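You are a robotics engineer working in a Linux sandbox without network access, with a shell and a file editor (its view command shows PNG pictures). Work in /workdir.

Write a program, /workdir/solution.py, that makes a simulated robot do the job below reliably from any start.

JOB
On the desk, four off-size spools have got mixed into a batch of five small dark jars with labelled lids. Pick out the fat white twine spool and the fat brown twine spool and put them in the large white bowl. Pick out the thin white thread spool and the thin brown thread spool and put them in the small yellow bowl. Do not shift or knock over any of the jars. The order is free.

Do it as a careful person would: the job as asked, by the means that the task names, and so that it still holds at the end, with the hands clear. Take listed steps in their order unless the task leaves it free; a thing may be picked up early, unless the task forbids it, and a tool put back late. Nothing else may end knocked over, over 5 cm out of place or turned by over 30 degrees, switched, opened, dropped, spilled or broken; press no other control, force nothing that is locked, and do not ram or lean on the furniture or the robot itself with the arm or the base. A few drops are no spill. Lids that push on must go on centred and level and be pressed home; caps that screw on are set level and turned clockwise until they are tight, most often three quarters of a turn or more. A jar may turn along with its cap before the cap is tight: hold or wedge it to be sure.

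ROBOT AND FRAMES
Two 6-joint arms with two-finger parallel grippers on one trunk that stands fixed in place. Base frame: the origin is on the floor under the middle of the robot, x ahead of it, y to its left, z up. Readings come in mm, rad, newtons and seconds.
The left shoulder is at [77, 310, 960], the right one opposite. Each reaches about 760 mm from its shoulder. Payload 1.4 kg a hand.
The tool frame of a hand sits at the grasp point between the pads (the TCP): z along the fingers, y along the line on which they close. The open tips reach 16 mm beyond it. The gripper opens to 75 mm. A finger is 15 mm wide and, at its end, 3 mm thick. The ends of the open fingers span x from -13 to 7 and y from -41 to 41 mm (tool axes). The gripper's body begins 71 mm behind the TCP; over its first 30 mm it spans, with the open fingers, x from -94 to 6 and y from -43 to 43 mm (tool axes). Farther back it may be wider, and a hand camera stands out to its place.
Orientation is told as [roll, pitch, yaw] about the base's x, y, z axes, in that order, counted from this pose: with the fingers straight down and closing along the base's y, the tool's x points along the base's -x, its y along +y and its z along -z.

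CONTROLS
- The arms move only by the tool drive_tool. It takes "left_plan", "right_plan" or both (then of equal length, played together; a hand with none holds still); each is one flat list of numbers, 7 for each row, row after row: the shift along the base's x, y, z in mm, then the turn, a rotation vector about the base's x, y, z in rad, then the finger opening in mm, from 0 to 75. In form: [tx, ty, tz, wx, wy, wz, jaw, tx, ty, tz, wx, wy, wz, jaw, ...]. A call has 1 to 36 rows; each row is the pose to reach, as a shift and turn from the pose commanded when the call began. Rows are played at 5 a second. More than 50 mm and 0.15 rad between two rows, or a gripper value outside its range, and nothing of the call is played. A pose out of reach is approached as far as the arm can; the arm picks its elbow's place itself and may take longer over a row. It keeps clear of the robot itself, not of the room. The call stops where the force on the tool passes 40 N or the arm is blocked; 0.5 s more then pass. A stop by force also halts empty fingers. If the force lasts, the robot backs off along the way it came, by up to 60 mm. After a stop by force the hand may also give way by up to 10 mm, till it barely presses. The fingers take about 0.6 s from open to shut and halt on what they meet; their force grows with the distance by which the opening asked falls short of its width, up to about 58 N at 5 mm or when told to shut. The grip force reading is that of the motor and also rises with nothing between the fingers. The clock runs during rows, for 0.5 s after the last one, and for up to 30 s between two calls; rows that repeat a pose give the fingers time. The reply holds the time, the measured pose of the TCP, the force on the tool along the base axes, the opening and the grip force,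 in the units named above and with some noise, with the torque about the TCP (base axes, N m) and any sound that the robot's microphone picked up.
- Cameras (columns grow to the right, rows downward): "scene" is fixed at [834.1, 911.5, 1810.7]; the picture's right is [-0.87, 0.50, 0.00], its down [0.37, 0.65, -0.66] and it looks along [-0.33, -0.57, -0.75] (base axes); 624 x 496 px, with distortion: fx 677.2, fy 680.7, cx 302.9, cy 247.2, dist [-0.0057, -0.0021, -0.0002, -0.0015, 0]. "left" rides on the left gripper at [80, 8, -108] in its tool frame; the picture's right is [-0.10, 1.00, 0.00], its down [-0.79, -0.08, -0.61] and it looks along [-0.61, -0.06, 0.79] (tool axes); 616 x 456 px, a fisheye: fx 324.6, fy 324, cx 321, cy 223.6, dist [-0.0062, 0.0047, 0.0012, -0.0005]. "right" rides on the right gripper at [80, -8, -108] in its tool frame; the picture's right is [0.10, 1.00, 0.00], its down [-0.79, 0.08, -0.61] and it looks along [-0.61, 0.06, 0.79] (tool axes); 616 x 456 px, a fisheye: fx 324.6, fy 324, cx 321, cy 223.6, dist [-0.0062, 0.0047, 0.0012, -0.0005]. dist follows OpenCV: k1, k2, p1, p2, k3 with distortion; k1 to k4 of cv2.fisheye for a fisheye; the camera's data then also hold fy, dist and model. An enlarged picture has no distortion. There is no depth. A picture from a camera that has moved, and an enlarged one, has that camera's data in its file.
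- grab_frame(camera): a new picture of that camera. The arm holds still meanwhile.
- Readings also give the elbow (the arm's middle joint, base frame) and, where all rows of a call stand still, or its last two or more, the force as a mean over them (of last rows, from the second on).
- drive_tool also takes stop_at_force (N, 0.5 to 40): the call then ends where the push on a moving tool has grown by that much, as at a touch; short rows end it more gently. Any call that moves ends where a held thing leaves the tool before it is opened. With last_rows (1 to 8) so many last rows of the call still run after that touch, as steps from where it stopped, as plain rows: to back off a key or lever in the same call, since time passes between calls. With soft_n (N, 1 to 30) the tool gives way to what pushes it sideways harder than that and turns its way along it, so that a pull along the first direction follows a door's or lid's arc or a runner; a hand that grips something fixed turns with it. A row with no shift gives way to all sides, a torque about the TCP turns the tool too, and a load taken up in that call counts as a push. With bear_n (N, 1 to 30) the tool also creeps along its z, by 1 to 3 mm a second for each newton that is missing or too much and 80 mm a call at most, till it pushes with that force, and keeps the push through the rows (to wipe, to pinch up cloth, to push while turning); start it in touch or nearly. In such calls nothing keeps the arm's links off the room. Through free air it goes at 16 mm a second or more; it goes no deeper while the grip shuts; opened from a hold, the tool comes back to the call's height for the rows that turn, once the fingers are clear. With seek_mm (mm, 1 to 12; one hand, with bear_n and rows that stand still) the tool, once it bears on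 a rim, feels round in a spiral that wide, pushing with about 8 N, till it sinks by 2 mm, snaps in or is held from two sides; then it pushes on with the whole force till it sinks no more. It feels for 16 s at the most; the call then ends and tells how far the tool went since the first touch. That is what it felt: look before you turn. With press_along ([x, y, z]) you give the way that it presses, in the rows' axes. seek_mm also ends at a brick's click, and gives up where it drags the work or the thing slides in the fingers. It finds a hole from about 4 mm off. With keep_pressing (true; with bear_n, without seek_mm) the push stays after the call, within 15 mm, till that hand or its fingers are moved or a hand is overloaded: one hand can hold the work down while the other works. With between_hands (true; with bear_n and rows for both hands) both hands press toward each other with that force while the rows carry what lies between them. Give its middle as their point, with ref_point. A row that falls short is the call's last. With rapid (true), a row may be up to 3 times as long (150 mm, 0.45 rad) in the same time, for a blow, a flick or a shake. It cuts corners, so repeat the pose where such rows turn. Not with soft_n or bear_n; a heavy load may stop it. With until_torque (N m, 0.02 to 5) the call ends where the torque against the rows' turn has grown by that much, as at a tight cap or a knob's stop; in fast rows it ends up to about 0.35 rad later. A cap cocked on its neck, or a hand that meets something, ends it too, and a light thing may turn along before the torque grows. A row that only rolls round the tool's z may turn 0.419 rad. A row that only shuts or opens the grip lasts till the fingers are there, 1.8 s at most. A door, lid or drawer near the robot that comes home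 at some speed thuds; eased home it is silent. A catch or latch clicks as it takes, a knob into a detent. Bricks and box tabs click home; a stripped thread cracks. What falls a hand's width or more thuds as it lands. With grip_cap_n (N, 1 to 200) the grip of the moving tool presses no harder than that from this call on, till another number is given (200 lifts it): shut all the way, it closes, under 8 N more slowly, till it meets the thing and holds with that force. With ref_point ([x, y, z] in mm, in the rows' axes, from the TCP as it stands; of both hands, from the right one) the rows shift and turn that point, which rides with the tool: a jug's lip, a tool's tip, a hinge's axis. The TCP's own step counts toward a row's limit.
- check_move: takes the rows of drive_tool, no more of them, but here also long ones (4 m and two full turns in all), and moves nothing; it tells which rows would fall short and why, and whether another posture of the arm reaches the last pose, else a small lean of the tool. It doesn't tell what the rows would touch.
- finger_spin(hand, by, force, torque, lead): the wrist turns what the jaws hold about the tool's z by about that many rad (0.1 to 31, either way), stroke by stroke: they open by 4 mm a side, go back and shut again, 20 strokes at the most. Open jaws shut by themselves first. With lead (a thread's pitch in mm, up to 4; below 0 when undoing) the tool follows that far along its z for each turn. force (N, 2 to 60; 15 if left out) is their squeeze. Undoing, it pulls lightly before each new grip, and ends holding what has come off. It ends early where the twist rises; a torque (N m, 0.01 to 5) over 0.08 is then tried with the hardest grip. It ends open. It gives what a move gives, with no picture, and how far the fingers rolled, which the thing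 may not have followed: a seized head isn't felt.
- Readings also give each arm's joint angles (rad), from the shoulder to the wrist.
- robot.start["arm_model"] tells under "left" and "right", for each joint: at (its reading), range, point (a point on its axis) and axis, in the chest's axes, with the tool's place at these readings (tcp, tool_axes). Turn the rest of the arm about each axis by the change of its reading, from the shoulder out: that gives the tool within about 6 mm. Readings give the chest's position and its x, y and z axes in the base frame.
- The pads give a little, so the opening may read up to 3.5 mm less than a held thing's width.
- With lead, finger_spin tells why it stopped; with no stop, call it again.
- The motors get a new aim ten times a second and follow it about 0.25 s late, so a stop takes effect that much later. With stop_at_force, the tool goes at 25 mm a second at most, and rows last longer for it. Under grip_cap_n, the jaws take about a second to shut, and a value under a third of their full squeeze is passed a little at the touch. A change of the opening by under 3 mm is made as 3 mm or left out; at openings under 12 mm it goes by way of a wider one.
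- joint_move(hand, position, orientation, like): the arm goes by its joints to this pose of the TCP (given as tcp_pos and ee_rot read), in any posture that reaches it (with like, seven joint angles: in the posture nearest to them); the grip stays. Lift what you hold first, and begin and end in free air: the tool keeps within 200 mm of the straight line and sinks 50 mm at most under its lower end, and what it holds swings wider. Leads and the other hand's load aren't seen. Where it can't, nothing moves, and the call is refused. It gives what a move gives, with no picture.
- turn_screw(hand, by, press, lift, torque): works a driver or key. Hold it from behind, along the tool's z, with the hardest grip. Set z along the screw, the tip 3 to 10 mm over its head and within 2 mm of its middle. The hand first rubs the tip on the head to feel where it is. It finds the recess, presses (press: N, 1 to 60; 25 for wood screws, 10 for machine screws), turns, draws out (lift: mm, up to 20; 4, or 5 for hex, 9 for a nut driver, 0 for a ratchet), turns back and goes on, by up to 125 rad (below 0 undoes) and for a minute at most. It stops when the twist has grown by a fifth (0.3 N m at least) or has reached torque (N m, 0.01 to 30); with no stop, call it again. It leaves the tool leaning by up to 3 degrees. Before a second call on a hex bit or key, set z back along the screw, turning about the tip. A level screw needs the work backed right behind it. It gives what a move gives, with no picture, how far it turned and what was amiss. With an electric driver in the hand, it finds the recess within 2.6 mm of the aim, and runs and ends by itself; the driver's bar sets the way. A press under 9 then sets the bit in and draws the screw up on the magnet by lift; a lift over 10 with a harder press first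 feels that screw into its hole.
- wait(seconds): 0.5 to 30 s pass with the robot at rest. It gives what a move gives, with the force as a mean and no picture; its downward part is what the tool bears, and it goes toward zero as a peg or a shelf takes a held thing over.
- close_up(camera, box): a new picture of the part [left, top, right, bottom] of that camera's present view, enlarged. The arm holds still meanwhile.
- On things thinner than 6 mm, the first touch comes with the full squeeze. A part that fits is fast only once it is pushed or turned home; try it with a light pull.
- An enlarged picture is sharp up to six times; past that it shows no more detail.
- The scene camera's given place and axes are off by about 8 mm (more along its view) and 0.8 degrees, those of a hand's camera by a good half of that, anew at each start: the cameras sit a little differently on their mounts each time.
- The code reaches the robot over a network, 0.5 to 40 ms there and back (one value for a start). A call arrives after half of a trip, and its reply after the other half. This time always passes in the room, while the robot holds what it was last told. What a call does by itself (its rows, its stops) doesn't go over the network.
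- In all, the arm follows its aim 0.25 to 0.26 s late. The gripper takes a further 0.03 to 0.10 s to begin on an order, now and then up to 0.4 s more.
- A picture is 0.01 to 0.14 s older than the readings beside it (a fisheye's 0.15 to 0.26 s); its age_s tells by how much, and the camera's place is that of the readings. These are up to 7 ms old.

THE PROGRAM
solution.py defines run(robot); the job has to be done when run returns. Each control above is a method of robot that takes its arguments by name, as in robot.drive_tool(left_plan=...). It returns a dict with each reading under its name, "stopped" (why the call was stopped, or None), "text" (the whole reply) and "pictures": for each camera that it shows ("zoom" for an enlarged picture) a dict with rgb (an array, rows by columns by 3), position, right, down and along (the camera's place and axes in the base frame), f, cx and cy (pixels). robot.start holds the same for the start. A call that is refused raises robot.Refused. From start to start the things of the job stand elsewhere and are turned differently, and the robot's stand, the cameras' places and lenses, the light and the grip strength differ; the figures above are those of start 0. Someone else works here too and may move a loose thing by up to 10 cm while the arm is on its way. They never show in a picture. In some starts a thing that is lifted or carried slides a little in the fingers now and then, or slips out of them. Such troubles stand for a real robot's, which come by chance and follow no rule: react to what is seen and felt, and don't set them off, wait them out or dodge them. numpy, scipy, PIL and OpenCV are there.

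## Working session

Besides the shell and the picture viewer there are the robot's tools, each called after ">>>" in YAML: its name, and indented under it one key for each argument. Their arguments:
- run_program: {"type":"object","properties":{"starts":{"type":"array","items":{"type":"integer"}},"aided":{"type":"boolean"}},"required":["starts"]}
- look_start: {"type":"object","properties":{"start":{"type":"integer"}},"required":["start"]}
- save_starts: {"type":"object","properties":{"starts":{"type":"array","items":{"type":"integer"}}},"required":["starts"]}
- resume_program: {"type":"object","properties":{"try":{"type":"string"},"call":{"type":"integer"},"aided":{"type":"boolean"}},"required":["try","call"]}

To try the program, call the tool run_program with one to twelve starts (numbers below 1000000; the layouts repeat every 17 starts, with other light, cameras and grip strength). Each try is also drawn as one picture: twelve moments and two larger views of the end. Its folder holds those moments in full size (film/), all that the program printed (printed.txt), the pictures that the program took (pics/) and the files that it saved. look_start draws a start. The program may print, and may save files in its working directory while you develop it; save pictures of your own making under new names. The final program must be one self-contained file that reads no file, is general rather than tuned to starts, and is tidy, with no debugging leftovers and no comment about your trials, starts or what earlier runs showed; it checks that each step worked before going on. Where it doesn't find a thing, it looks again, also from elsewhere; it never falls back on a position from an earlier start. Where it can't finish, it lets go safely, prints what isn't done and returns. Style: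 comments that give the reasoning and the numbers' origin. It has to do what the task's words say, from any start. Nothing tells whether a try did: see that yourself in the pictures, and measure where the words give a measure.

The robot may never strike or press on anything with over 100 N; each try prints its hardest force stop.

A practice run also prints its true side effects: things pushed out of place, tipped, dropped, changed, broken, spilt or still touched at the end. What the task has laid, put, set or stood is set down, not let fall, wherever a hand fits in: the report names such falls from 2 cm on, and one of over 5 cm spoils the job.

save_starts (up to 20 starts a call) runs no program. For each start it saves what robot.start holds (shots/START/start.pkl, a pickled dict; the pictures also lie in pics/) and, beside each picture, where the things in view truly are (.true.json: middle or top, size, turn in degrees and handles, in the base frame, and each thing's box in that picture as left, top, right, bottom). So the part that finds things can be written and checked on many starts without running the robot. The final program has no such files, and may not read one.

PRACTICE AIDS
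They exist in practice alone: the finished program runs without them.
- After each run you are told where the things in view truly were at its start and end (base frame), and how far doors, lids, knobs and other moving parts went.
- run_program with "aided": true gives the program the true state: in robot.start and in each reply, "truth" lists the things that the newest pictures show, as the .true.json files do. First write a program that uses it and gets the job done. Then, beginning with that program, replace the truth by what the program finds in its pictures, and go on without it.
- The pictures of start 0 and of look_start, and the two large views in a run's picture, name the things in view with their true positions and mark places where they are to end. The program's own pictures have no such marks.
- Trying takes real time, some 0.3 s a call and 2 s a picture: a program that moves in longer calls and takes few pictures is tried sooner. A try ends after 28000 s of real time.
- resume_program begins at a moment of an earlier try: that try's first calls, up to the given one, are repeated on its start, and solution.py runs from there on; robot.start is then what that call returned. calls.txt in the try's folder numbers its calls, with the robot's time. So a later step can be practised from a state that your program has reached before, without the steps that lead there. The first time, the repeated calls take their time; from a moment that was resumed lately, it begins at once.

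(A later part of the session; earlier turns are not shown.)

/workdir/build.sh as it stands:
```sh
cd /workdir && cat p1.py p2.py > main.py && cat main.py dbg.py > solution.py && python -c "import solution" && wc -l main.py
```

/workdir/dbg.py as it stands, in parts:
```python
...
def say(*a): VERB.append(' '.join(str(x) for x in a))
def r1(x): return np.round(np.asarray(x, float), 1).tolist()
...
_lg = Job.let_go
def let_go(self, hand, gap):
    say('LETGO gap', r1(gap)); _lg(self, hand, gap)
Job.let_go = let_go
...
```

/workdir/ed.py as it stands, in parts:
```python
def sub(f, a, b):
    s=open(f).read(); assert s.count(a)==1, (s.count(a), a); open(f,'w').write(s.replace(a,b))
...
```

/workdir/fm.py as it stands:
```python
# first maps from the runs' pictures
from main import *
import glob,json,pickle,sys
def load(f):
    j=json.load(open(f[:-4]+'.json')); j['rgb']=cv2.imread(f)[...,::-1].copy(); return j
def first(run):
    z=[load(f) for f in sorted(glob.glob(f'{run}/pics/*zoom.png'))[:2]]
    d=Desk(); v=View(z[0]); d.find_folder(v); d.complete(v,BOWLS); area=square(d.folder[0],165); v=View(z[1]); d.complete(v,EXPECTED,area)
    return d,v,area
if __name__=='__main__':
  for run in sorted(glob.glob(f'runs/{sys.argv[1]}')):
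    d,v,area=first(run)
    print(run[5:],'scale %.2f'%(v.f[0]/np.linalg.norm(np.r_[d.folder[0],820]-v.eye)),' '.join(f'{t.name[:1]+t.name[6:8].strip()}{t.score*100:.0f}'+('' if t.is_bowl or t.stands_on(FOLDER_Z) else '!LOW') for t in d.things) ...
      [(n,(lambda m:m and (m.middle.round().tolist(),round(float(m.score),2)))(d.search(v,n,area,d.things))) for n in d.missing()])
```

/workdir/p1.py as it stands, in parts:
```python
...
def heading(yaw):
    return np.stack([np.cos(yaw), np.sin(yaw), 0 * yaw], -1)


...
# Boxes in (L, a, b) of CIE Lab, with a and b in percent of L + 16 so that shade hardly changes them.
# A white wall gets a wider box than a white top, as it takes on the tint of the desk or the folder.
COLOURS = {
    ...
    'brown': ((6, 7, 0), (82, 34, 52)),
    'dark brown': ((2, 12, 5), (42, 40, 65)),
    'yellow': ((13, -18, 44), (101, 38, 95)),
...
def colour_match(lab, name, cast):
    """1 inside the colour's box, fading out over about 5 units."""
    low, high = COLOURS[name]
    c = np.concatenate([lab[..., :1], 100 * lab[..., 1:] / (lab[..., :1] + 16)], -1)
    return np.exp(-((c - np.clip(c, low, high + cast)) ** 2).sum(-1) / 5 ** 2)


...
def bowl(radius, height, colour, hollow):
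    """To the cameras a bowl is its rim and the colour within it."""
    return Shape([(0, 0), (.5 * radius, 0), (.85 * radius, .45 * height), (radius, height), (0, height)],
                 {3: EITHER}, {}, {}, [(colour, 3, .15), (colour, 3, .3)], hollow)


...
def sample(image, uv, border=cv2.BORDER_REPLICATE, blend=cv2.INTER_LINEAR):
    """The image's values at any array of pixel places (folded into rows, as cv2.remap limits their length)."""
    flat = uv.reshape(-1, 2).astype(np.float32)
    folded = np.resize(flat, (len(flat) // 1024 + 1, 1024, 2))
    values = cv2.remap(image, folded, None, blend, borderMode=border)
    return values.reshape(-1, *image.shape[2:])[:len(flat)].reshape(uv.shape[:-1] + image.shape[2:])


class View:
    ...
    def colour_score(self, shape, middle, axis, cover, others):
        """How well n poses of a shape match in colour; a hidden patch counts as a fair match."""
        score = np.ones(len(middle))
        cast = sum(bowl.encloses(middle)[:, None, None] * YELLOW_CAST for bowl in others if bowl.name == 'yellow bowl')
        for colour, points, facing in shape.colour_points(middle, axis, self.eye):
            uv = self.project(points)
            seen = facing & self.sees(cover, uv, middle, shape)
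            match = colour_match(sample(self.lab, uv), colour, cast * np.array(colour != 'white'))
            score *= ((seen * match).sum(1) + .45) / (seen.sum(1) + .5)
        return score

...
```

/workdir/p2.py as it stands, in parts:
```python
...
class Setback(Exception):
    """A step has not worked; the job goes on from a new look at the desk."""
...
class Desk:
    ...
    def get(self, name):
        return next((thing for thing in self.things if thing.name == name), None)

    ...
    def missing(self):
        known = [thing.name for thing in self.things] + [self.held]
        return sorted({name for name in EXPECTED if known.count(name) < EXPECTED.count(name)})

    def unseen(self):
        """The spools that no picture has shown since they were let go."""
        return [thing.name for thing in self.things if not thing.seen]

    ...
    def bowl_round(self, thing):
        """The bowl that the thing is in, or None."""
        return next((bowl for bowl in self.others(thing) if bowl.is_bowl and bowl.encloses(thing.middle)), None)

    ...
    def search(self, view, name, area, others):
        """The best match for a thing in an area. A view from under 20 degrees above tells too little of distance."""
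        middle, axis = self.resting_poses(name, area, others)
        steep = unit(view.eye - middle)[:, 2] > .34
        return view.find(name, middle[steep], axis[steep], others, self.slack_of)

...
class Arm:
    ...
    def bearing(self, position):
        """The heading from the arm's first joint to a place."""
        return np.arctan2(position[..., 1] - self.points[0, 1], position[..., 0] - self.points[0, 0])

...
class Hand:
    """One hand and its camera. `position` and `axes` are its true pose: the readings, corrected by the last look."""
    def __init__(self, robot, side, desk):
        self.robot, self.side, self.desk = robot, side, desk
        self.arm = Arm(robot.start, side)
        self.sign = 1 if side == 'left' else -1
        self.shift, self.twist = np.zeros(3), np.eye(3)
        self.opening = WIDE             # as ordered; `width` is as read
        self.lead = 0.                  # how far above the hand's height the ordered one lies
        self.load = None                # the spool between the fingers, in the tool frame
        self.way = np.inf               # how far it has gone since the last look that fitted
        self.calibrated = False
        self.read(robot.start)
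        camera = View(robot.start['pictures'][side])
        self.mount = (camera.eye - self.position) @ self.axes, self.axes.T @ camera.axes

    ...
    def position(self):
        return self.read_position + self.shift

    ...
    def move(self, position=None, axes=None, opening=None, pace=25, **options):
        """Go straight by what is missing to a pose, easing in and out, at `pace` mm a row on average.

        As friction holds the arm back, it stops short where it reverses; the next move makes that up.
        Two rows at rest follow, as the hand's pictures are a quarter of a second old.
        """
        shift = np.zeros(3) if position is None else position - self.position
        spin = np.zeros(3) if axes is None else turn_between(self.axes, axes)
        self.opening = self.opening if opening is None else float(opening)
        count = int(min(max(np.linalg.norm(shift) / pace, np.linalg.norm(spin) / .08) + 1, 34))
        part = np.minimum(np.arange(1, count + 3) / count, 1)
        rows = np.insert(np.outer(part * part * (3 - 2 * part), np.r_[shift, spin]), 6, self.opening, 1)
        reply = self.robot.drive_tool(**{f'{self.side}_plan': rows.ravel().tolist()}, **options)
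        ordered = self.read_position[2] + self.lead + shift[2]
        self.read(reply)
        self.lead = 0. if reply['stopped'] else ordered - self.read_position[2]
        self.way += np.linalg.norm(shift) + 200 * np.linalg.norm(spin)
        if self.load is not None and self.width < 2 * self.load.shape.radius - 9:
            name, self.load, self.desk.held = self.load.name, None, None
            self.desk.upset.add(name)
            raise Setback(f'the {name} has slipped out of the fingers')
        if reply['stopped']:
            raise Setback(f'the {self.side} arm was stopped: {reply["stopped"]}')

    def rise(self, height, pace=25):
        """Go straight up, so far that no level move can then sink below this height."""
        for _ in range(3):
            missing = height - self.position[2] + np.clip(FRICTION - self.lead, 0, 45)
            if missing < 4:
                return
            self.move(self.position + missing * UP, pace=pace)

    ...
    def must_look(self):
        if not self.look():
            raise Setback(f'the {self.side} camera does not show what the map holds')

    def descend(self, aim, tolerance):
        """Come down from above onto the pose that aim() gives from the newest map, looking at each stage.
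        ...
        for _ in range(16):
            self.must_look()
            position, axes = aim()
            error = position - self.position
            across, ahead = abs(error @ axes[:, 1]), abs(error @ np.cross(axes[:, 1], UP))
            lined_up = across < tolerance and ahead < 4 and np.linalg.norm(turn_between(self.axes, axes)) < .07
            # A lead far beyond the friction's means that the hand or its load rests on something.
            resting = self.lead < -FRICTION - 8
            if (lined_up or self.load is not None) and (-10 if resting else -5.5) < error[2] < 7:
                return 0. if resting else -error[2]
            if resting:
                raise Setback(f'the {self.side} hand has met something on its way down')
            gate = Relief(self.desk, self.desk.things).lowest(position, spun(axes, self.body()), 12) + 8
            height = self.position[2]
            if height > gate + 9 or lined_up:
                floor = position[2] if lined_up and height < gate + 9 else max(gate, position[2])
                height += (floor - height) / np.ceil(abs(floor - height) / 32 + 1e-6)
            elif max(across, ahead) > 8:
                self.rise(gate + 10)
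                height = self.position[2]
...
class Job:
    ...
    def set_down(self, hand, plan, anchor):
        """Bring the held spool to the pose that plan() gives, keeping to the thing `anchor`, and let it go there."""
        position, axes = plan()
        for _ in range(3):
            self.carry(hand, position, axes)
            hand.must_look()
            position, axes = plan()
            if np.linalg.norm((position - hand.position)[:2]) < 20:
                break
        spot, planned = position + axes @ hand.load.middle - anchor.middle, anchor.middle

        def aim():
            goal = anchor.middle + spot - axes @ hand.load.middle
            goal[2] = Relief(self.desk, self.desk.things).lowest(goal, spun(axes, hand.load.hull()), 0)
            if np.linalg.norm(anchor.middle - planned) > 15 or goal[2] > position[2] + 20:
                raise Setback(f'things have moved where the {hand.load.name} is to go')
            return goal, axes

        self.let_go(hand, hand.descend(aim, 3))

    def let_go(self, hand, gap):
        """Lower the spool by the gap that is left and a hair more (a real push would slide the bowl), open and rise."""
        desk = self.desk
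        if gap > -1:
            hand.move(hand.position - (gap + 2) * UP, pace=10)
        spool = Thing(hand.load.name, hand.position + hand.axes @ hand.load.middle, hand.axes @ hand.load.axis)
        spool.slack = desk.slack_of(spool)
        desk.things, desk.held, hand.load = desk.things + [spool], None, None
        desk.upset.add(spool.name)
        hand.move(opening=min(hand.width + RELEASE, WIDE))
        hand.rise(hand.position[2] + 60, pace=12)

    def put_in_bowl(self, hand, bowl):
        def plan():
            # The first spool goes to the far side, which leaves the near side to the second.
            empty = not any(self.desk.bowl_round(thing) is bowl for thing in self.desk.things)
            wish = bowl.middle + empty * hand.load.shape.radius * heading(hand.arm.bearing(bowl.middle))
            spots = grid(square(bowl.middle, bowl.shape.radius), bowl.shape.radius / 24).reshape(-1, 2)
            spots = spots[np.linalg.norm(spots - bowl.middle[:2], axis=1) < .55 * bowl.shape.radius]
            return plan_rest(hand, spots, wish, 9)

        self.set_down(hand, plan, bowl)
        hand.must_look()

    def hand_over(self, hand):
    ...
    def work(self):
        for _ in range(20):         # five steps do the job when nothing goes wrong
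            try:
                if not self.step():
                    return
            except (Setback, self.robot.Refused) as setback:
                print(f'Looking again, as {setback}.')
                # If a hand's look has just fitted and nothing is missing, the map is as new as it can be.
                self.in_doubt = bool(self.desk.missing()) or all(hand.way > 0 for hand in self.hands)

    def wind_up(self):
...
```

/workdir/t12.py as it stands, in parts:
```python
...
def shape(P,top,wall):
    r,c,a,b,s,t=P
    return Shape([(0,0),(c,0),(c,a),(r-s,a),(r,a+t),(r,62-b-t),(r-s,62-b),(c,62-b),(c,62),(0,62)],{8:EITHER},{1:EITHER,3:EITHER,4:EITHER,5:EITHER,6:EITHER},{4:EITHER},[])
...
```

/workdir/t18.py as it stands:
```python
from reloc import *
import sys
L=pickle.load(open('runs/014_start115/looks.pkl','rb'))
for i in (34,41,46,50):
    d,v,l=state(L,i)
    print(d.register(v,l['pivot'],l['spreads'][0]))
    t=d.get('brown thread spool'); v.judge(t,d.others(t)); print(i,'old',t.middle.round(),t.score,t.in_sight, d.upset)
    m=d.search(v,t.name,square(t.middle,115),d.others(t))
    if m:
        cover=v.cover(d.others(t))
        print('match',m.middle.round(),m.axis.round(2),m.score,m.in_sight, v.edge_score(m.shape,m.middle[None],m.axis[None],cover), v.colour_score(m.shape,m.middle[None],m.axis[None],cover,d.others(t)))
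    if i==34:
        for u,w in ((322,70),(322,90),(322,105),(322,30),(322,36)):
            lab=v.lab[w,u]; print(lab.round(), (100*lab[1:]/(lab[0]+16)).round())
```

```bash
cd /workdir && cat ed.py && cat > e1.py <<'E'
from ed import *
sub('p1.py',"""    'dark brown': ((2, 12, 5), (42, 40, 65)),""","""    'dark brown': ((2, 12, 5), (58, 40, 65)),""")
sub('p1.py',"""# A white wall gets a wider box than a white top, as it takes on the tint of the desk or the folder.""",
"""# A white wall gets a wider box than a white face that looks up, as it takes on the tint of the desk or the folder.""")
sub('p1.py',"""            match = colour_match(sample(self.lab, uv), colour, cast * np.array(colour != 'white'))
""","""            lab = sample(self.lab, uv)
            match = colour_match(lab, 'white wall' if colour == 'white' else colour, cast)
            if colour == 'white':
                match = np.where(axis[:, 2:] > .8, colour_match(lab, colour, 0), match)
""")
sub('p2.py',"""        self.way = np.inf               # how far it has gone since the last look that fitted
""","""        self.bumped = False             # whether that spool has met something that isn't on the map
        self.way = np.inf               # how far it has gone since the last look that fitted
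""")
sub('p2.py',"""            if (lined_up or self.load is not None) and (-10 if resting else -5.5) < error[2] < 7:
                return 0. if resting else -error[2]
            if resting:
                raise""","""            # If that happens twice, the load is left on what it has met, up to a lying spool's thickness high.
            early = 5.5 if not resting else 28 if self.bumped else 10
            if (lined_up or self.load is not None) and -early < error[2] < 7:
                return 0. if resting else -error[2]
            if resting:
                self.bumped = self.load is not None
                raise""")
sub('p2.py',"""        desk.things, desk.held, hand.load = desk.things + [spool], None, None
""","""        desk.things, desk.held, hand.load, hand.bumped = desk.things + [spool], None, None, False
""")
sub('p2.py',"""            name, self.load, self.desk.held = self.load.name, None, None
""","""            name, self.load, self.desk.held, self.bumped = self.load.name, None, None, False
""")
sub('p2.py',"""        self.let_go(hand, hand.descend(aim, 3))

    def let_go(self, hand, gap):""","""        spool = self.let_go(hand, hand.descend(aim, 3))
        hand.must_look()
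        if not spool.seen:
            raise Setback(f'the {spool.name} is not to be seen where it was let go')

    def let_go(self, hand, gap):""")
sub('p2.py',"""        hand.rise(hand.position[2] + 60, pace=12)
""","""        hand.rise(hand.position[2] + 60, pace=12)
        return spool
""")
sub('p2.py',"""        self.set_down(hand, plan, bowl)
        hand.must_look()
""","""        self.set_down(hand, plan, bowl)
""")
sub('p2.py',"""            # The first spool goes to the far side, which leaves the near side to the second.
            empty = not any(self.desk.bowl_round(thing) is bowl for thing in self.desk.things)
            wish = bowl.middle + empty * hand.load.shape.radius * heading(hand.arm.bearing(bowl.middle))
""","""            # The first spool goes to the far edge of the flat floor, which leaves the near side to the second.
            empty = not any(self.desk.bowl_round(thing) is bowl for thing in self.desk.things)
            wish = bowl.middle + empty * .85 * hand.load.shape.radius * heading(hand.arm.bearing(bowl.middle))
""")
sub('p2.py',"""                # If a hand's look has just fitted and nothing is missing, the map is as new as it can be.
                self.in_doubt = bool(self.desk.missing()) or all(hand.way > 0 for hand in self.hands)
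""","""                # If a hand's look has just fitted and everything is accounted for, the map is as new as it can be.
                unexplained = self.desk.missing() or self.desk.unseen() or any(hand.bumped for hand in self.hands)
                self.in_doubt = bool(unexplained) or all(hand.way > 0 for hand in self.hands)
""")
sub('dbg.py',"""say('LETGO gap', r1(gap)); _lg(self, hand, gap)""","""say('LETGO gap', r1(gap)); return _lg(self, hand, gap)""")
E
python e1.py && ./build.sh && python t18.py && python fm.py '01*' 2>&1 | tail -30
```

```text
def sub(f, a, b):
    s=open(f).read(); assert s.count(a)==1, (s.count(a), a); open(f,'w').write(s.replace(a,b))
def between(f, a, b, new):
    s=open(f).read(); assert s.count(a)==1, (s.count(a), a); i=s.index(a); j=s.index(b,i); open(f,'w').write(s[:i]+new+s[j:])
1282 main.pyTraceback (most recent call last):
  File "/workdir/t18.py", line 6, in <module>
    print(d.register(v,l['pivot'],l['spreads'][0]))
          ~~~~~~~~~~^^^^^^^^^^^^^^^^^^^^^^^^^^^^^^
  File "/workdir/main.py", line 594, in register
    view.judge(thing, set(things) - {thing})
    ~~~~~~~~~~^^^^^^^^^^^^^^^^^^^^^^^^^^^^^^
  File "/workdir/main.py", line 381, in judge
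    thing.score, thing.in_sight = outline[0] * np.sqrt(self.colour_score(*pose, others)[0]), in_sight[0]
                                                       ~~~~~~~~~~~~~~~~~^^^^^^^^^^^^^^^
  File "/workdir/main.py", line 362, in colour_score
    match = colour_match(lab, 'white wall' if colour == 'white' else colour, cast)
  File "/workdir/main.py", line 81, in colour_match
    return np.exp(-((c - np.clip(c, low, high + cast)) ** 2).sum(-1) / 5 ** 2)
                                         ~~~~~^~~~~~
TypeError: can only concatenate tuple (not "int") to tuple
```

```bash
cd /workdir && python - <<'E'
from ed import *
sub('p1.py',"np.clip(c, low, high + cast)","np.clip(c, low, np.add(high, cast))")
E
./build.sh && python t18.py && time python fm.py '01*' 2>&1 | tail -30
```

```text
1282 main.py
True
34 old [ 462. -238.  794.] 0.017965603078239592 1.0 {'brown thread spool', 'brown twine spool', 'white twine spool'}
match [ 446. -240.  780.] [-0.94 -0.33  0.04] 0.6215178662345175 1.0 (array([0.63009045]), array([1.])) [0.97297446]
[51. 16. 31.] [25. 47.]
[50. 17. 31.] [26. 46.]
[37. 15. 24.] [28. 46.]
[89. -3. 31.] [-3. 30.]
[92. -3. 23.] [-3. 22.]
True
41 old [ 462. -238.  794.] 0.04850908307967181 0.8428571428571429 {'brown thread spool', 'brown twine spool', 'white twine spool'}
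match [ 439. -241.  782.] [ 0.95  0.3  -0.02] 0.3644426170769438 0.4918032786885246 (array([0.38768062]), array([0.49180328])) [0.88371074]
True
46 old [ 462. -238.  795.] 0.060750763428104294 0.9 {'brown thread spool', 'brown twine spool', 'white twine spool'}
match [ 446. -237.  787.] [-0.89 -0.25  0.38] 0.3120983599867043 0.8870967741935484 (array([0.57472103]), array([0.88709677])) [0.29489594]
True
50 old [ 462. -238.  795.] 0.05836121612745934 0.9 {'brown thread spool', 'brown twine spool', 'white twine spool'}
match [ 515. -140.  773.] [ 1.    0.01 -0.01] 0.2637414206535733 0.4406779661016949 (array([0.30889763]), array([0.44067797])) [0.729]
010_start1 scale 1.55 yb65 wbo55 wtw71 btw63 wth60 j55 j57 j55 bth54 j52 j48 []
010_start10 scale 1.15 yb78 wbo77 j81 j77 wtw69 btw67 bth60 j59 wth51 j48 j48 []
010_start11 scale 1.47 yb66 wbo55 bth60 wth59 wtw58 btw56 j52 j52 j50 j45 j41 []
010_start2 scale 1.21 wbo80 yb75 wtw68 btw64 j61 j59 bth54 j52 j52 wth51 j51 []
010_start4 scale 1.17 yb75 wbo74 wtw69 btw67 j62 j61 j51 bth50 j49 wth51 j49 []
010_start5 scale 1.51 wbo60 yb58 wtw64 bth63 btw62 wth57 j54 j54 j50 j47 j40 []
010_start6 scale 1.17 yb76 wbo68 j80 wtw72 btw69 j66 j62 j57 bth57 wth55 j47 []
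010_start7 scale 1.52 wbo67 yb66 wtw66 btw63 bth59 j59 j55 j53 j52 wth53 j50 []
010_start8 scale 1.09 yb50 wbo42 j70 j65 j63 wtw56 j54 j48 bth47 wth47 btw46 []
010_start9 scale 1.36 yb68 wbo63 j76 j71 wtw70 btw67 j58 j58 bth56 j54 wth51 []
011_start101 scale 1.45 yb75 wbo73 wtw75 j72 j64 btw61 wth56 j55 j52 bth50 j50 []
011_start102 scale 1.63 yb72 wbo72 wtw70 j62 j55 wth54 j53 btw51 j50 j50 bth50 []
011_start103 scale 1.44 yb71 wbo42 bth60 wtw59 wth59 j54 j53 j53 j49 j49 btw44 []
011_start104 scale 1.30 wbo76 yb66 j78 j74 wtw72 j69 j65 j59 btw48 wth47 [('brown thread spool', ([683.0, -96.0, 817.0], 0.19))]
011_start105 scale 1.16 yb81 wbo80 j78 j77 j77 wtw70 btw62 j56 wth54 bth52 j49 []
011_start14 scale 1.18 yb72 wbo57 j80 j79 btw65 wtw69 bth64 j63 wth59 j58 j55 []
011_start15 scale 1.33 wbo82 yb75 wtw77 btw74 j64 bth61 j60 j57 j57 j54 wth50 []
011_start16 scale 1.15 yb81 wbo77 j81 j77 j72 wtw72 btw63 j59 bth57 j52 wth51 []
Traceback (most recent call last):
  File "/workdir/fm.py", line 12, in <module>
    d,v,area=first(run)
             ~~~~~^^^^^
  File "/workdir/fm.py", line 8, in first
    d=Desk(); v=View(z[0]); d.find_folder(v); d.complete(v,BOWLS); area=square(d.folder[0],165); v=View(z[1]); d.complete(v,EXPECTED,area)
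                     ~^^^
IndexError: list index out of range
real	2m12.588s
user	2m11.969s
sys	0m1.786s
```

```bash
cd /workdir
cat > inj.py <<'E'

# ======================= DEV ONLY: fault injection =======================
import os, re
INJ = dict(picks=0, moves=0)
_m = re.search(r'start(\d+)', os.getcwd())
_pick = Job.pick
def pick(self, hand, spool, grasp):
    _pick(self, hand, spool, grasp); INJ['picks'] += 1; INJ['moves'] = 0
Job.pick = pick
_move2 = Hand.move
def move(self, position=None, axes=None, opening=None, **kw):
    if 'rng' not in INJ:
        rng = INJ['rng'] = np.random.default_rng(int(abs(sum(self.robot.start['right_tcp_pos']) + sum(self.robot.start['left_tcp_pos'])) * 10))
        INJ['drops'] = {int(rng.integers(1, 3)): (int(rng.integers(1, 4)), rng.uniform(.3, .9)), int(rng.integers(4, 6)): (int(rng.integers(1, 4)), rng.uniform(.3, .9))}
        print('INJECT', INJ['drops'])
    if self.load is not None and position is not None:
        INJ['moves'] += 1
        when = INJ['drops'].get(INJ['picks'])
        if when and when[0] == INJ['moves']:
            _move2(self, self.position + when[1] * (position - self.position), None, None, **kw)
            print('DROP', self.load.name, r1(self.position + self.axes @ self.load.middle)); say('DROP', self.load.name)
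            self.robot.drive_tool(**{f'{self.side}_plan': [0, 0, 0, 0, 0, 0, self.width + 5]})
            self.robot.wait(seconds=.5)
            return _move2(self, None, None, 0)
    return _move2(self, position, axes, opening, **kw)
Hand.move = move
E
cat > build.sh <<'E'
cd /workdir && cat p1.py p2.py > main.py && cat main.py dbg.py ${1:+$1.py} > solution.py && python -c "import solution" && wc -l main.py
E
./build.sh inj
```

```text
1282 main.py
```

>>> run_program:
  starts: [201,202,203,204,205,206]
  aided: true

```text
start 201: the program ran to its end; ended at 1399 s after 398 calls; force stops 0; side effects: twine on the floor; twine on the floor; desk bowl was pushed out of place; twine was dropped, not set down; twine was dropped, not set down; picture: runs/015_start201/film.png
truly, at the start (base frame, mm): twine spool middle [551.0, 60.0, 822.0], turned 0.0 degrees; bowl middle [517.0, 313.0, 786.0], turned 178.0 degrees; twine spool middle [586.0, -18.0, 822.0], turned -28.0 degrees; thread spool middle [576.0, -144.0, 817.0], turned 10.0 degrees; glazed bowl middle [510.0, -306.0, 786.0], turned -176.0 degrees; thread spool middle [608.0, -86.0, 817.0], turned 97.0 degrees; sequin jar middle [673.0, -22.0, 816.0], turned 116.0 degrees; sequin jar middle [710.0, -120.0, 816.0], turned 0.0 degrees; pocket folder middle [680.0, -50.0, 776.0], turned -91.0 degrees
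truly, at the end (base frame, mm): twine spool middle [769.0, -193.0, 25.0], turned -153.0 degrees; bowl middle [441.0, 242.0, 26.0], turned -86.0 degrees; twine spool middle [-61.0, 533.0, 22.0], turned -111.0 degrees; thread spool middle [525.0, -306.0, 793.0], turned -18.0 degrees; glazed bowl middle [510.0, -306.0, 786.0], turned -177.0 degrees; thread spool middle [496.0, -314.0, 793.0], turned 70.0 degrees; sequin jar middle [673.0, -22.0, 816.0], turned 116.0 degrees; floor lamp power button middle [614.0, -560.0, 985.0], slid to -0.0 (shut 0.0, open 2.0); floor lamp neck middle [598.0, -551.0, 1210.0], turned to -0.0 degrees (shut -100.0, open 0.0)
truly, parts that move: floor lamp power button slides from 0 (shut) to 2 (open) mm: -0 at the start, -0 to -0 on the way, -0 at the end; floor lamp neck turns from -100 (shut) to 0 (open) degrees: -0 at the start, -0 to -0 on the way, -0 at the end
INJECT {2: (3, 0.678522296284209), 5: (2, 0.4534677484794595)}
Looking again, as the white twine spool or a neighbour has been moved.
DROP brown twine spool [492.3, 216.2, 878.5]
Looking again, as the left hand has met something on its way down.
Looking again, as the left hand does not come to rest where it should.
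Looking again, as the left hand does not come to rest where it should.
Looking again, as the left hand does not come to rest where it should.
Looking again, as the left hand does not come to rest where it should.
Looking again, as the left camera does not show what the map holds.
Not sure: the brown twine spool has not been seen since it was let go.
calls 398 looks 172 real 4667s cpu 1002s {'drive_tool': 3340, 'grab_frame': 127, 'close_up': 161}

start 202: the program ran to its end; ended at 465 s after 192 calls; force stops 0; side effects: none; picture: runs/015_start202/film.png
truly, at the start (base frame, mm): twine spool middle [501.0, 110.0, 822.0], turned 0.0 degrees; bowl middle [529.0, 323.0, 786.0], turned 86.0 degrees; twine spool middle [519.0, 8.0, 822.0], turned 57.0 degrees; thread spool middle [512.0, -84.0, 817.0], turned 88.0 degrees; glazed bowl middle [580.0, -232.0, 786.0], turned -98.0 degrees; thread spool middle [591.0, -62.0, 817.0], turned -113.0 degrees; sequin jar middle [628.0, 10.0, 816.0], turned -8.0 degrees; sequin jar middle [660.0, -70.0, 816.0], turned 0.0 degrees; pocket folder middle [630.0, 0.0, 776.0], turned -91.0 degrees; pocket folder middle [635.0, 25.0, 788.0], turned -83.0 degrees; pocket folder middle [640.0, -5.0, 770.0], turned -85.0 degrees; pocket folder middle [640.0, 15.0, 782.0], turned -87.0 degrees; pocket folder middle [645.0, -15.0, 764.0], turned -93.0 degrees; sequin jar middle [610.0, 115.0, 816.0], turned 0.0 degrees
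truly, at the end (base frame, mm): twine spool middle [550.0, 324.0, 798.0], turned 28.0 degrees; bowl middle [529.0, 323.0, 786.0], turned 86.0 degrees; twine spool middle [501.0, 314.0, 801.0], turned 86.0 degrees; thread spool middle [593.0, -229.0, 793.0], turned 73.0 degrees; glazed bowl middle [580.0, -232.0, 786.0], turned -98.0 degrees; thread spool middle [568.0, -238.0, 793.0], turned -139.0 degrees; sequin jar middle [628.0, 10.0, 816.0], turned -8.0 degrees; floor lamp power button middle [564.0, -510.0, 985.0], slid to -0.0 (shut 0.0, open 2.0); floor lamp neck middle [548.0, -501.0, 1210.0], turned to -0.0 degrees (shut -100.0, open 0.0)
truly, parts that move: floor lamp power button slides from 0 (shut) to 2 (open) mm: -0 at the start, -0 to -0 on the way, -0 at the end; floor lamp neck turns from -100 (shut) to 0 (open) degrees: -0 at the start, -0 to -0 on the way, -0 at the end
INJECT {2: (1, 0.3515469350608768), 4: (2, 0.3627838582495795)}
Looking again, as the brown twine spool or a neighbour has been moved.
Looking again, as the brown twine spool or a neighbour has been moved.
DROP brown thread spool [486.6, -81.1, 818.1]
DROP brown twine spool [508.5, 95.1, 876.4]
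Looking again, as the brown twine spool has slipped out of the fingers.
Done: all four spools have been seen in their bowls.
calls 192 looks 74 real 1517s cpu 260s {'drive_tool': 1024, 'grab_frame': 62, 'close_up': 118}

start 203: the program ran to its end; ended at 697 s after 190 calls; force stops 0; side effects: desk bowl was pushed out of place; thread was dropped, not set down; thread spool was let fall 7 cm into its place; picture: runs/015_start203/film.png
truly, at the start (base frame, mm): twine spool middle [501.0, 60.0, 822.0], turned 0.0 degrees; bowl middle [557.0, 266.0, 786.0], turned -64.0 degrees; twine spool middle [519.0, -22.0, 822.0], turned 17.0 degrees; thread spool middle [516.0, -95.0, 817.0], turned -14.0 degrees; glazed bowl middle [543.0, -301.0, 786.0], turned 33.0 degrees; thread spool middle [598.0, -123.0, 817.0], turned 1.0 degrees; sequin jar middle [592.0, 1.0, 816.0], turned -60.0 degrees; sequin jar middle [660.0, -120.0, 816.0], turned 0.0 degrees; pocket folder middle [630.0, -50.0, 776.0], turned -91.0 degrees; pocket folder middle [635.0, -25.0, 788.0], turned -83.0 degrees; pocket folder middle [640.0, -35.0, 782.0], turned -87.0 degrees; pocket folder middle [640.0, -55.0, 770.0], turned -85.0 degrees; sequin jar middle [610.0, 65.0, 816.0], turned 0.0 degrees; pocket folder middle [645.0, -65.0, 764.0], turned -93.0 degrees
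truly, at the end (base frame, mm): twine spool middle [613.0, 355.0, 798.0], turned 33.0 degrees; bowl middle [590.0, 355.0, 786.0], turned -54.0 degrees; twine spool middle [559.0, 369.0, 802.0], turned 59.0 degrees; thread spool middle [558.0, -306.0, 793.0], turned -24.0 degrees; glazed bowl middle [543.0, -301.0, 786.0], turned 33.0 degrees; thread spool middle [528.0, -322.0, 794.0], turned 11.0 degrees; sequin jar middle [592.0, 1.0, 816.0], turned -60.0 degrees; floor lamp power button middle [564.0, -560.0, 985.0], slid to -0.0 (shut 0.0, open 2.0); floor lamp neck middle [548.0, -551.0, 1210.0], turned to -0.0 degrees (shut -100.0, open 0.0)
truly, parts that move: floor lamp power button slides from 0 (shut) to 2 (open) mm: -0 at the start, -0 to -0 on the way, -0 at the end; floor lamp neck turns from -100 (shut) to 0 (open) degrees: -0 at the start, -0 to -0 on the way, -0 at the end
INJECT {1: (1, 0.8432335886188118), 4: (3, 0.39681534052394185)}
DROP white twine spool [494.1, 57.9, 847.6]
DROP white thread spool [517.9, -284.9, 863.4]
Looking again, as the white thread spool has slipped out of the fingers.
Looking again, as there is no way to grip the white thread spool.
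Looking again, as there is no way to grip the white thread spool.
Looking again, as there is no way to grip the white thread spool.
Looking again, as there is no way to grip the white thread spool.
Looking again, as there is no way to grip the white thread spool.
Not done: the white thread spool is not in the yellow bowl.
calls 190 looks 71 real 2104s cpu 438s {'drive_tool': 1099, 'grab_frame': 56, 'close_up': 451}

start 204: the program ran to its end; ended at 347 s after 155 calls; force stops 0; side effects: none; picture: runs/015_start204/film.png
truly, at the start (base frame, mm): twine spool middle [501.0, 60.0, 822.0], turned 0.0 degrees; bowl middle [638.0, 266.0, 786.0], turned 82.0 degrees; twine spool middle [533.0, -53.0, 822.0], turned 66.0 degrees; thread spool middle [518.0, 8.0, 817.0], turned -171.0 degrees; glazed bowl middle [549.0, -277.0, 786.0], turned -100.0 degrees; thread spool middle [593.0, -109.0, 817.0], turned -175.0 degrees; sequin jar middle [619.0, -41.0, 816.0], turned -161.0 degrees; sequin jar middle [660.0, -120.0, 816.0], turned 0.0 degrees; pocket folder middle [630.0, -50.0, 776.0], turned -91.0 degrees; sequin jar middle [610.0, 65.0, 816.0], turned 0.0 degrees; pocket folder middle [635.0, -25.0, 788.0], turned -83.0 degrees; pocket folder middle [640.0, -35.0, 782.0], turned -87.0 degrees; pocket folder middle [640.0, -55.0, 770.0], turned -85.0 degrees; pocket folder middle [645.0, -65.0, 764.0], turned -93.0 degrees; bead jar middle [690.0, -30.0, 816.0], turned 0.0 degrees
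truly, at the end (base frame, mm): twine spool middle [660.0, 267.0, 798.0], turned 36.0 degrees; bowl middle [638.0, 266.0, 786.0], turned 82.0 degrees; twine spool middle [610.0, 267.0, 800.0], turned 103.0 degrees; thread spool middle [533.0, -286.0, 785.0], turned 166.0 degrees; glazed bowl middle [547.0, -277.0, 786.0], turned -100.0 degrees; thread spool middle [560.0, -279.0, 793.0], turned 167.0 degrees; sequin jar middle [619.0, -41.0, 816.0], turned -161.0 degrees; floor lamp neck middle [548.0, -551.0, 1210.0], turned to -0.0 degrees (shut -100.0, open 0.0)
truly, parts that move: floor lamp power button slides from 0 (shut) to 2 (open) mm: -0 at the start, -0 to -0 on the way, -0 at the end; floor lamp neck turns from -100 (shut) to 0 (open) degrees: -0 at the start, -0 to -0 on the way, -0 at the end
INJECT {2: (1, 0.3896886385435331), 5: (3, 0.7100003235080686)}
DROP brown twine spool [537.0, -32.6, 829.8]
Looking again, as the brown thread spool is not where it was.
Done: all four spools have been seen in their bowls.
calls 155 looks 55 real 1033s cpu 166s {'drive_tool': 729, 'grab_frame': 49, 'close_up': 55}

start 205: the program ran to its end; ended at 518 s after 213 calls; force stops 0; side effects: none; picture: runs/015_start205/film.png
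truly, at the start (base frame, mm): twine spool middle [501.0, 60.0, 822.0], turned 0.0 degrees; bowl middle [516.0, 282.0, 786.0], turned -169.0 degrees; twine spool middle [510.0, -15.0, 822.0], turned 0.0 degrees; thread spool middle [600.0, -88.0, 817.0], turned -82.0 degrees; glazed bowl middle [571.0, -270.0, 786.0], turned -87.0 degrees; thread spool middle [550.0, -75.0, 817.0], turned -179.0 degrees; sequin jar middle [619.0, -8.0, 816.0], turned -131.0 degrees; sequin jar middle [660.0, -120.0, 816.0], turned 0.0 degrees; pocket folder middle [630.0, -50.0, 776.0], turned -91.0 degrees; pocket folder middle [635.0, -25.0, 788.0], turned -83.0 degrees; pocket folder middle [640.0, -35.0, 782.0], turned -87.0 degrees; pocket folder middle [640.0, -55.0, 770.0], turned -85.0 degrees; sequin jar middle [610.0, 65.0, 816.0], turned 0.0 degrees; pocket folder middle [645.0, -65.0, 764.0], turned -93.0 degrees; bead jar middle [690.0, -30.0, 816.0], turned 0.0 degrees
truly, at the end (base frame, mm): twine spool middle [429.0, 127.0, 782.0], turned 61.0 degrees; bowl middle [516.0, 282.0, 786.0], turned -169.0 degrees; twine spool middle [537.0, 285.0, 798.0], turned 3.0 degrees; thread spool middle [559.0, -267.0, 793.0], turned -100.0 degrees; glazed bowl middle [571.0, -270.0, 786.0], turned -87.0 degrees; thread spool middle [584.0, -274.0, 793.0], turned 167.0 degrees; sequin jar middle [619.0, -8.0, 816.0], turned -131.0 degrees; floor lamp power button middle [564.0, -560.0, 985.0], slid to -0.0 (shut 0.0, open 2.0); floor lamp neck middle [548.0, -551.0, 1210.0], turned to -0.0 degrees (shut -100.0, open 0.0)
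truly, parts that move: floor lamp power button slides from 0 (shut) to 2 (open) mm: -0 at the start, -0 to -0 on the way, -0 at the end; floor lamp neck turns from -100 (shut) to 0 (open) degrees: -0 at the start, -0 to -0 on the way, -0 at the end
INJECT {2: (2, 0.7850916656279213), 5: (2, 0.5428550463759136)}
Looking again, as the white twine spool or a neighbour has been moved.
DROP white twine spool [485.4, 37.9, 886.6]
Looking again, as the white twine spool has slipped out of the fingers.
DROP white twine spool [470.4, 98.3, 875.9]
Looking again, as the white twine spool has slipped out of the fingers.
Looking again, as the fingers have missed the white twine spool.
Looking again, as the fingers have missed the white twine spool.
Looking again, as the fingers have missed the white twine spool.
Not done: the white twine spool is not in the white bowl.
calls 213 looks 79 real 1585s cpu 299s {'drive_tool': 1022, 'grab_frame': 68, 'close_up': 148}

start 206: the program ran to its end; ended at 673 s after 202 calls; force stops 0; side effects: twine was dropped, not set down; twine spool was let fall 7 cm into its place; picture: runs/015_start206/film.png
truly, at the start (base frame, mm): twine spool middle [501.0, 10.0, 822.0], turned 0.0 degrees; bowl middle [476.0, 253.0, 786.0], turned 88.0 degrees; twine spool middle [522.0, -66.0, 822.0], turned -85.0 degrees; thread spool middle [590.0, -158.0, 817.0], turned 143.0 degrees; glazed bowl middle [540.0, -321.0, 786.0], turned 4.0 degrees; thread spool middle [523.0, -123.0, 817.0], turned 148.0 degrees; sequin jar middle [611.0, -52.0, 816.0], turned -121.0 degrees; sequin jar middle [610.0, 15.0, 816.0], turned 0.0 degrees; pocket folder middle [630.0, -100.0, 776.0], turned -91.0 degrees; pocket folder middle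 [635.0, -75.0, 788.0], turned -83.0 degrees; sequin jar middle [660.0, -170.0, 816.0], turned 0.0 degrees; pocket folder middle [640.0, -85.0, 782.0], turned -87.0 degrees; pocket folder middle [640.0, -105.0, 770.0], turned -85.0 degrees; pocket folder middle [645.0, -115.0, 764.0], turned -93.0 degrees; bead jar middle [690.0, -80.0, 816.0], turned 0.0 degrees
truly, at the end (base frame, mm): twine spool middle [436.0, 76.0, 782.0], turned 67.0 degrees; bowl middle [476.0, 253.0, 786.0], turned 88.0 degrees; twine spool middle [500.0, 250.0, 798.0], turned -73.0 degrees; thread spool middle [525.0, -323.0, 793.0], turned 126.0 degrees; glazed bowl middle [542.0, -321.0, 786.0], turned 4.0 degrees; thread spool middle [558.0, -320.0, 793.0], turned 123.0 degrees; sequin jar middle [611.0, -52.0, 816.0], turned -121.0 degrees; floor lamp power button middle [564.0, -610.0, 985.0], slid to -0.0 (shut 0.0, open 2.0); floor lamp neck middle [548.0, -601.0, 1210.0], turned to -0.0 degrees (shut -100.0, open 0.0)
truly, parts that move: floor lamp power button slides from 0 (shut) to 2 (open) mm: -0 at the start, -0 to -0 on the way, -0 at the end; floor lamp neck turns from -100 (shut) to 0 (open) degrees: -0 at the start, -0 to -0 on the way, -0 at the end
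INJECT {1: (2, 0.4899625843079711), 5: (2, 0.5072844836771649)}
DROP white twine spool [503.7, 57.6, 857.1]
Looking again, as the white twine spool has slipped out of the fingers.
Looking again, as the brown twine spool or a neighbour has been moved.
Looking again, as the white twine spool is not where it was.
Looking again, as the white twine spool is not where it was.
Looking again, as the right camera does not show what the map holds.
Looking again, as the white twine spool is not where it was.
Looking again, as the white twine spool is not where it was.
Not done: the white twine spool is not in the white bowl.
calls 202 looks 81 real 2100s cpu 424s {'drive_tool': 1215, 'grab_frame': 59, 'close_up': 339}
```

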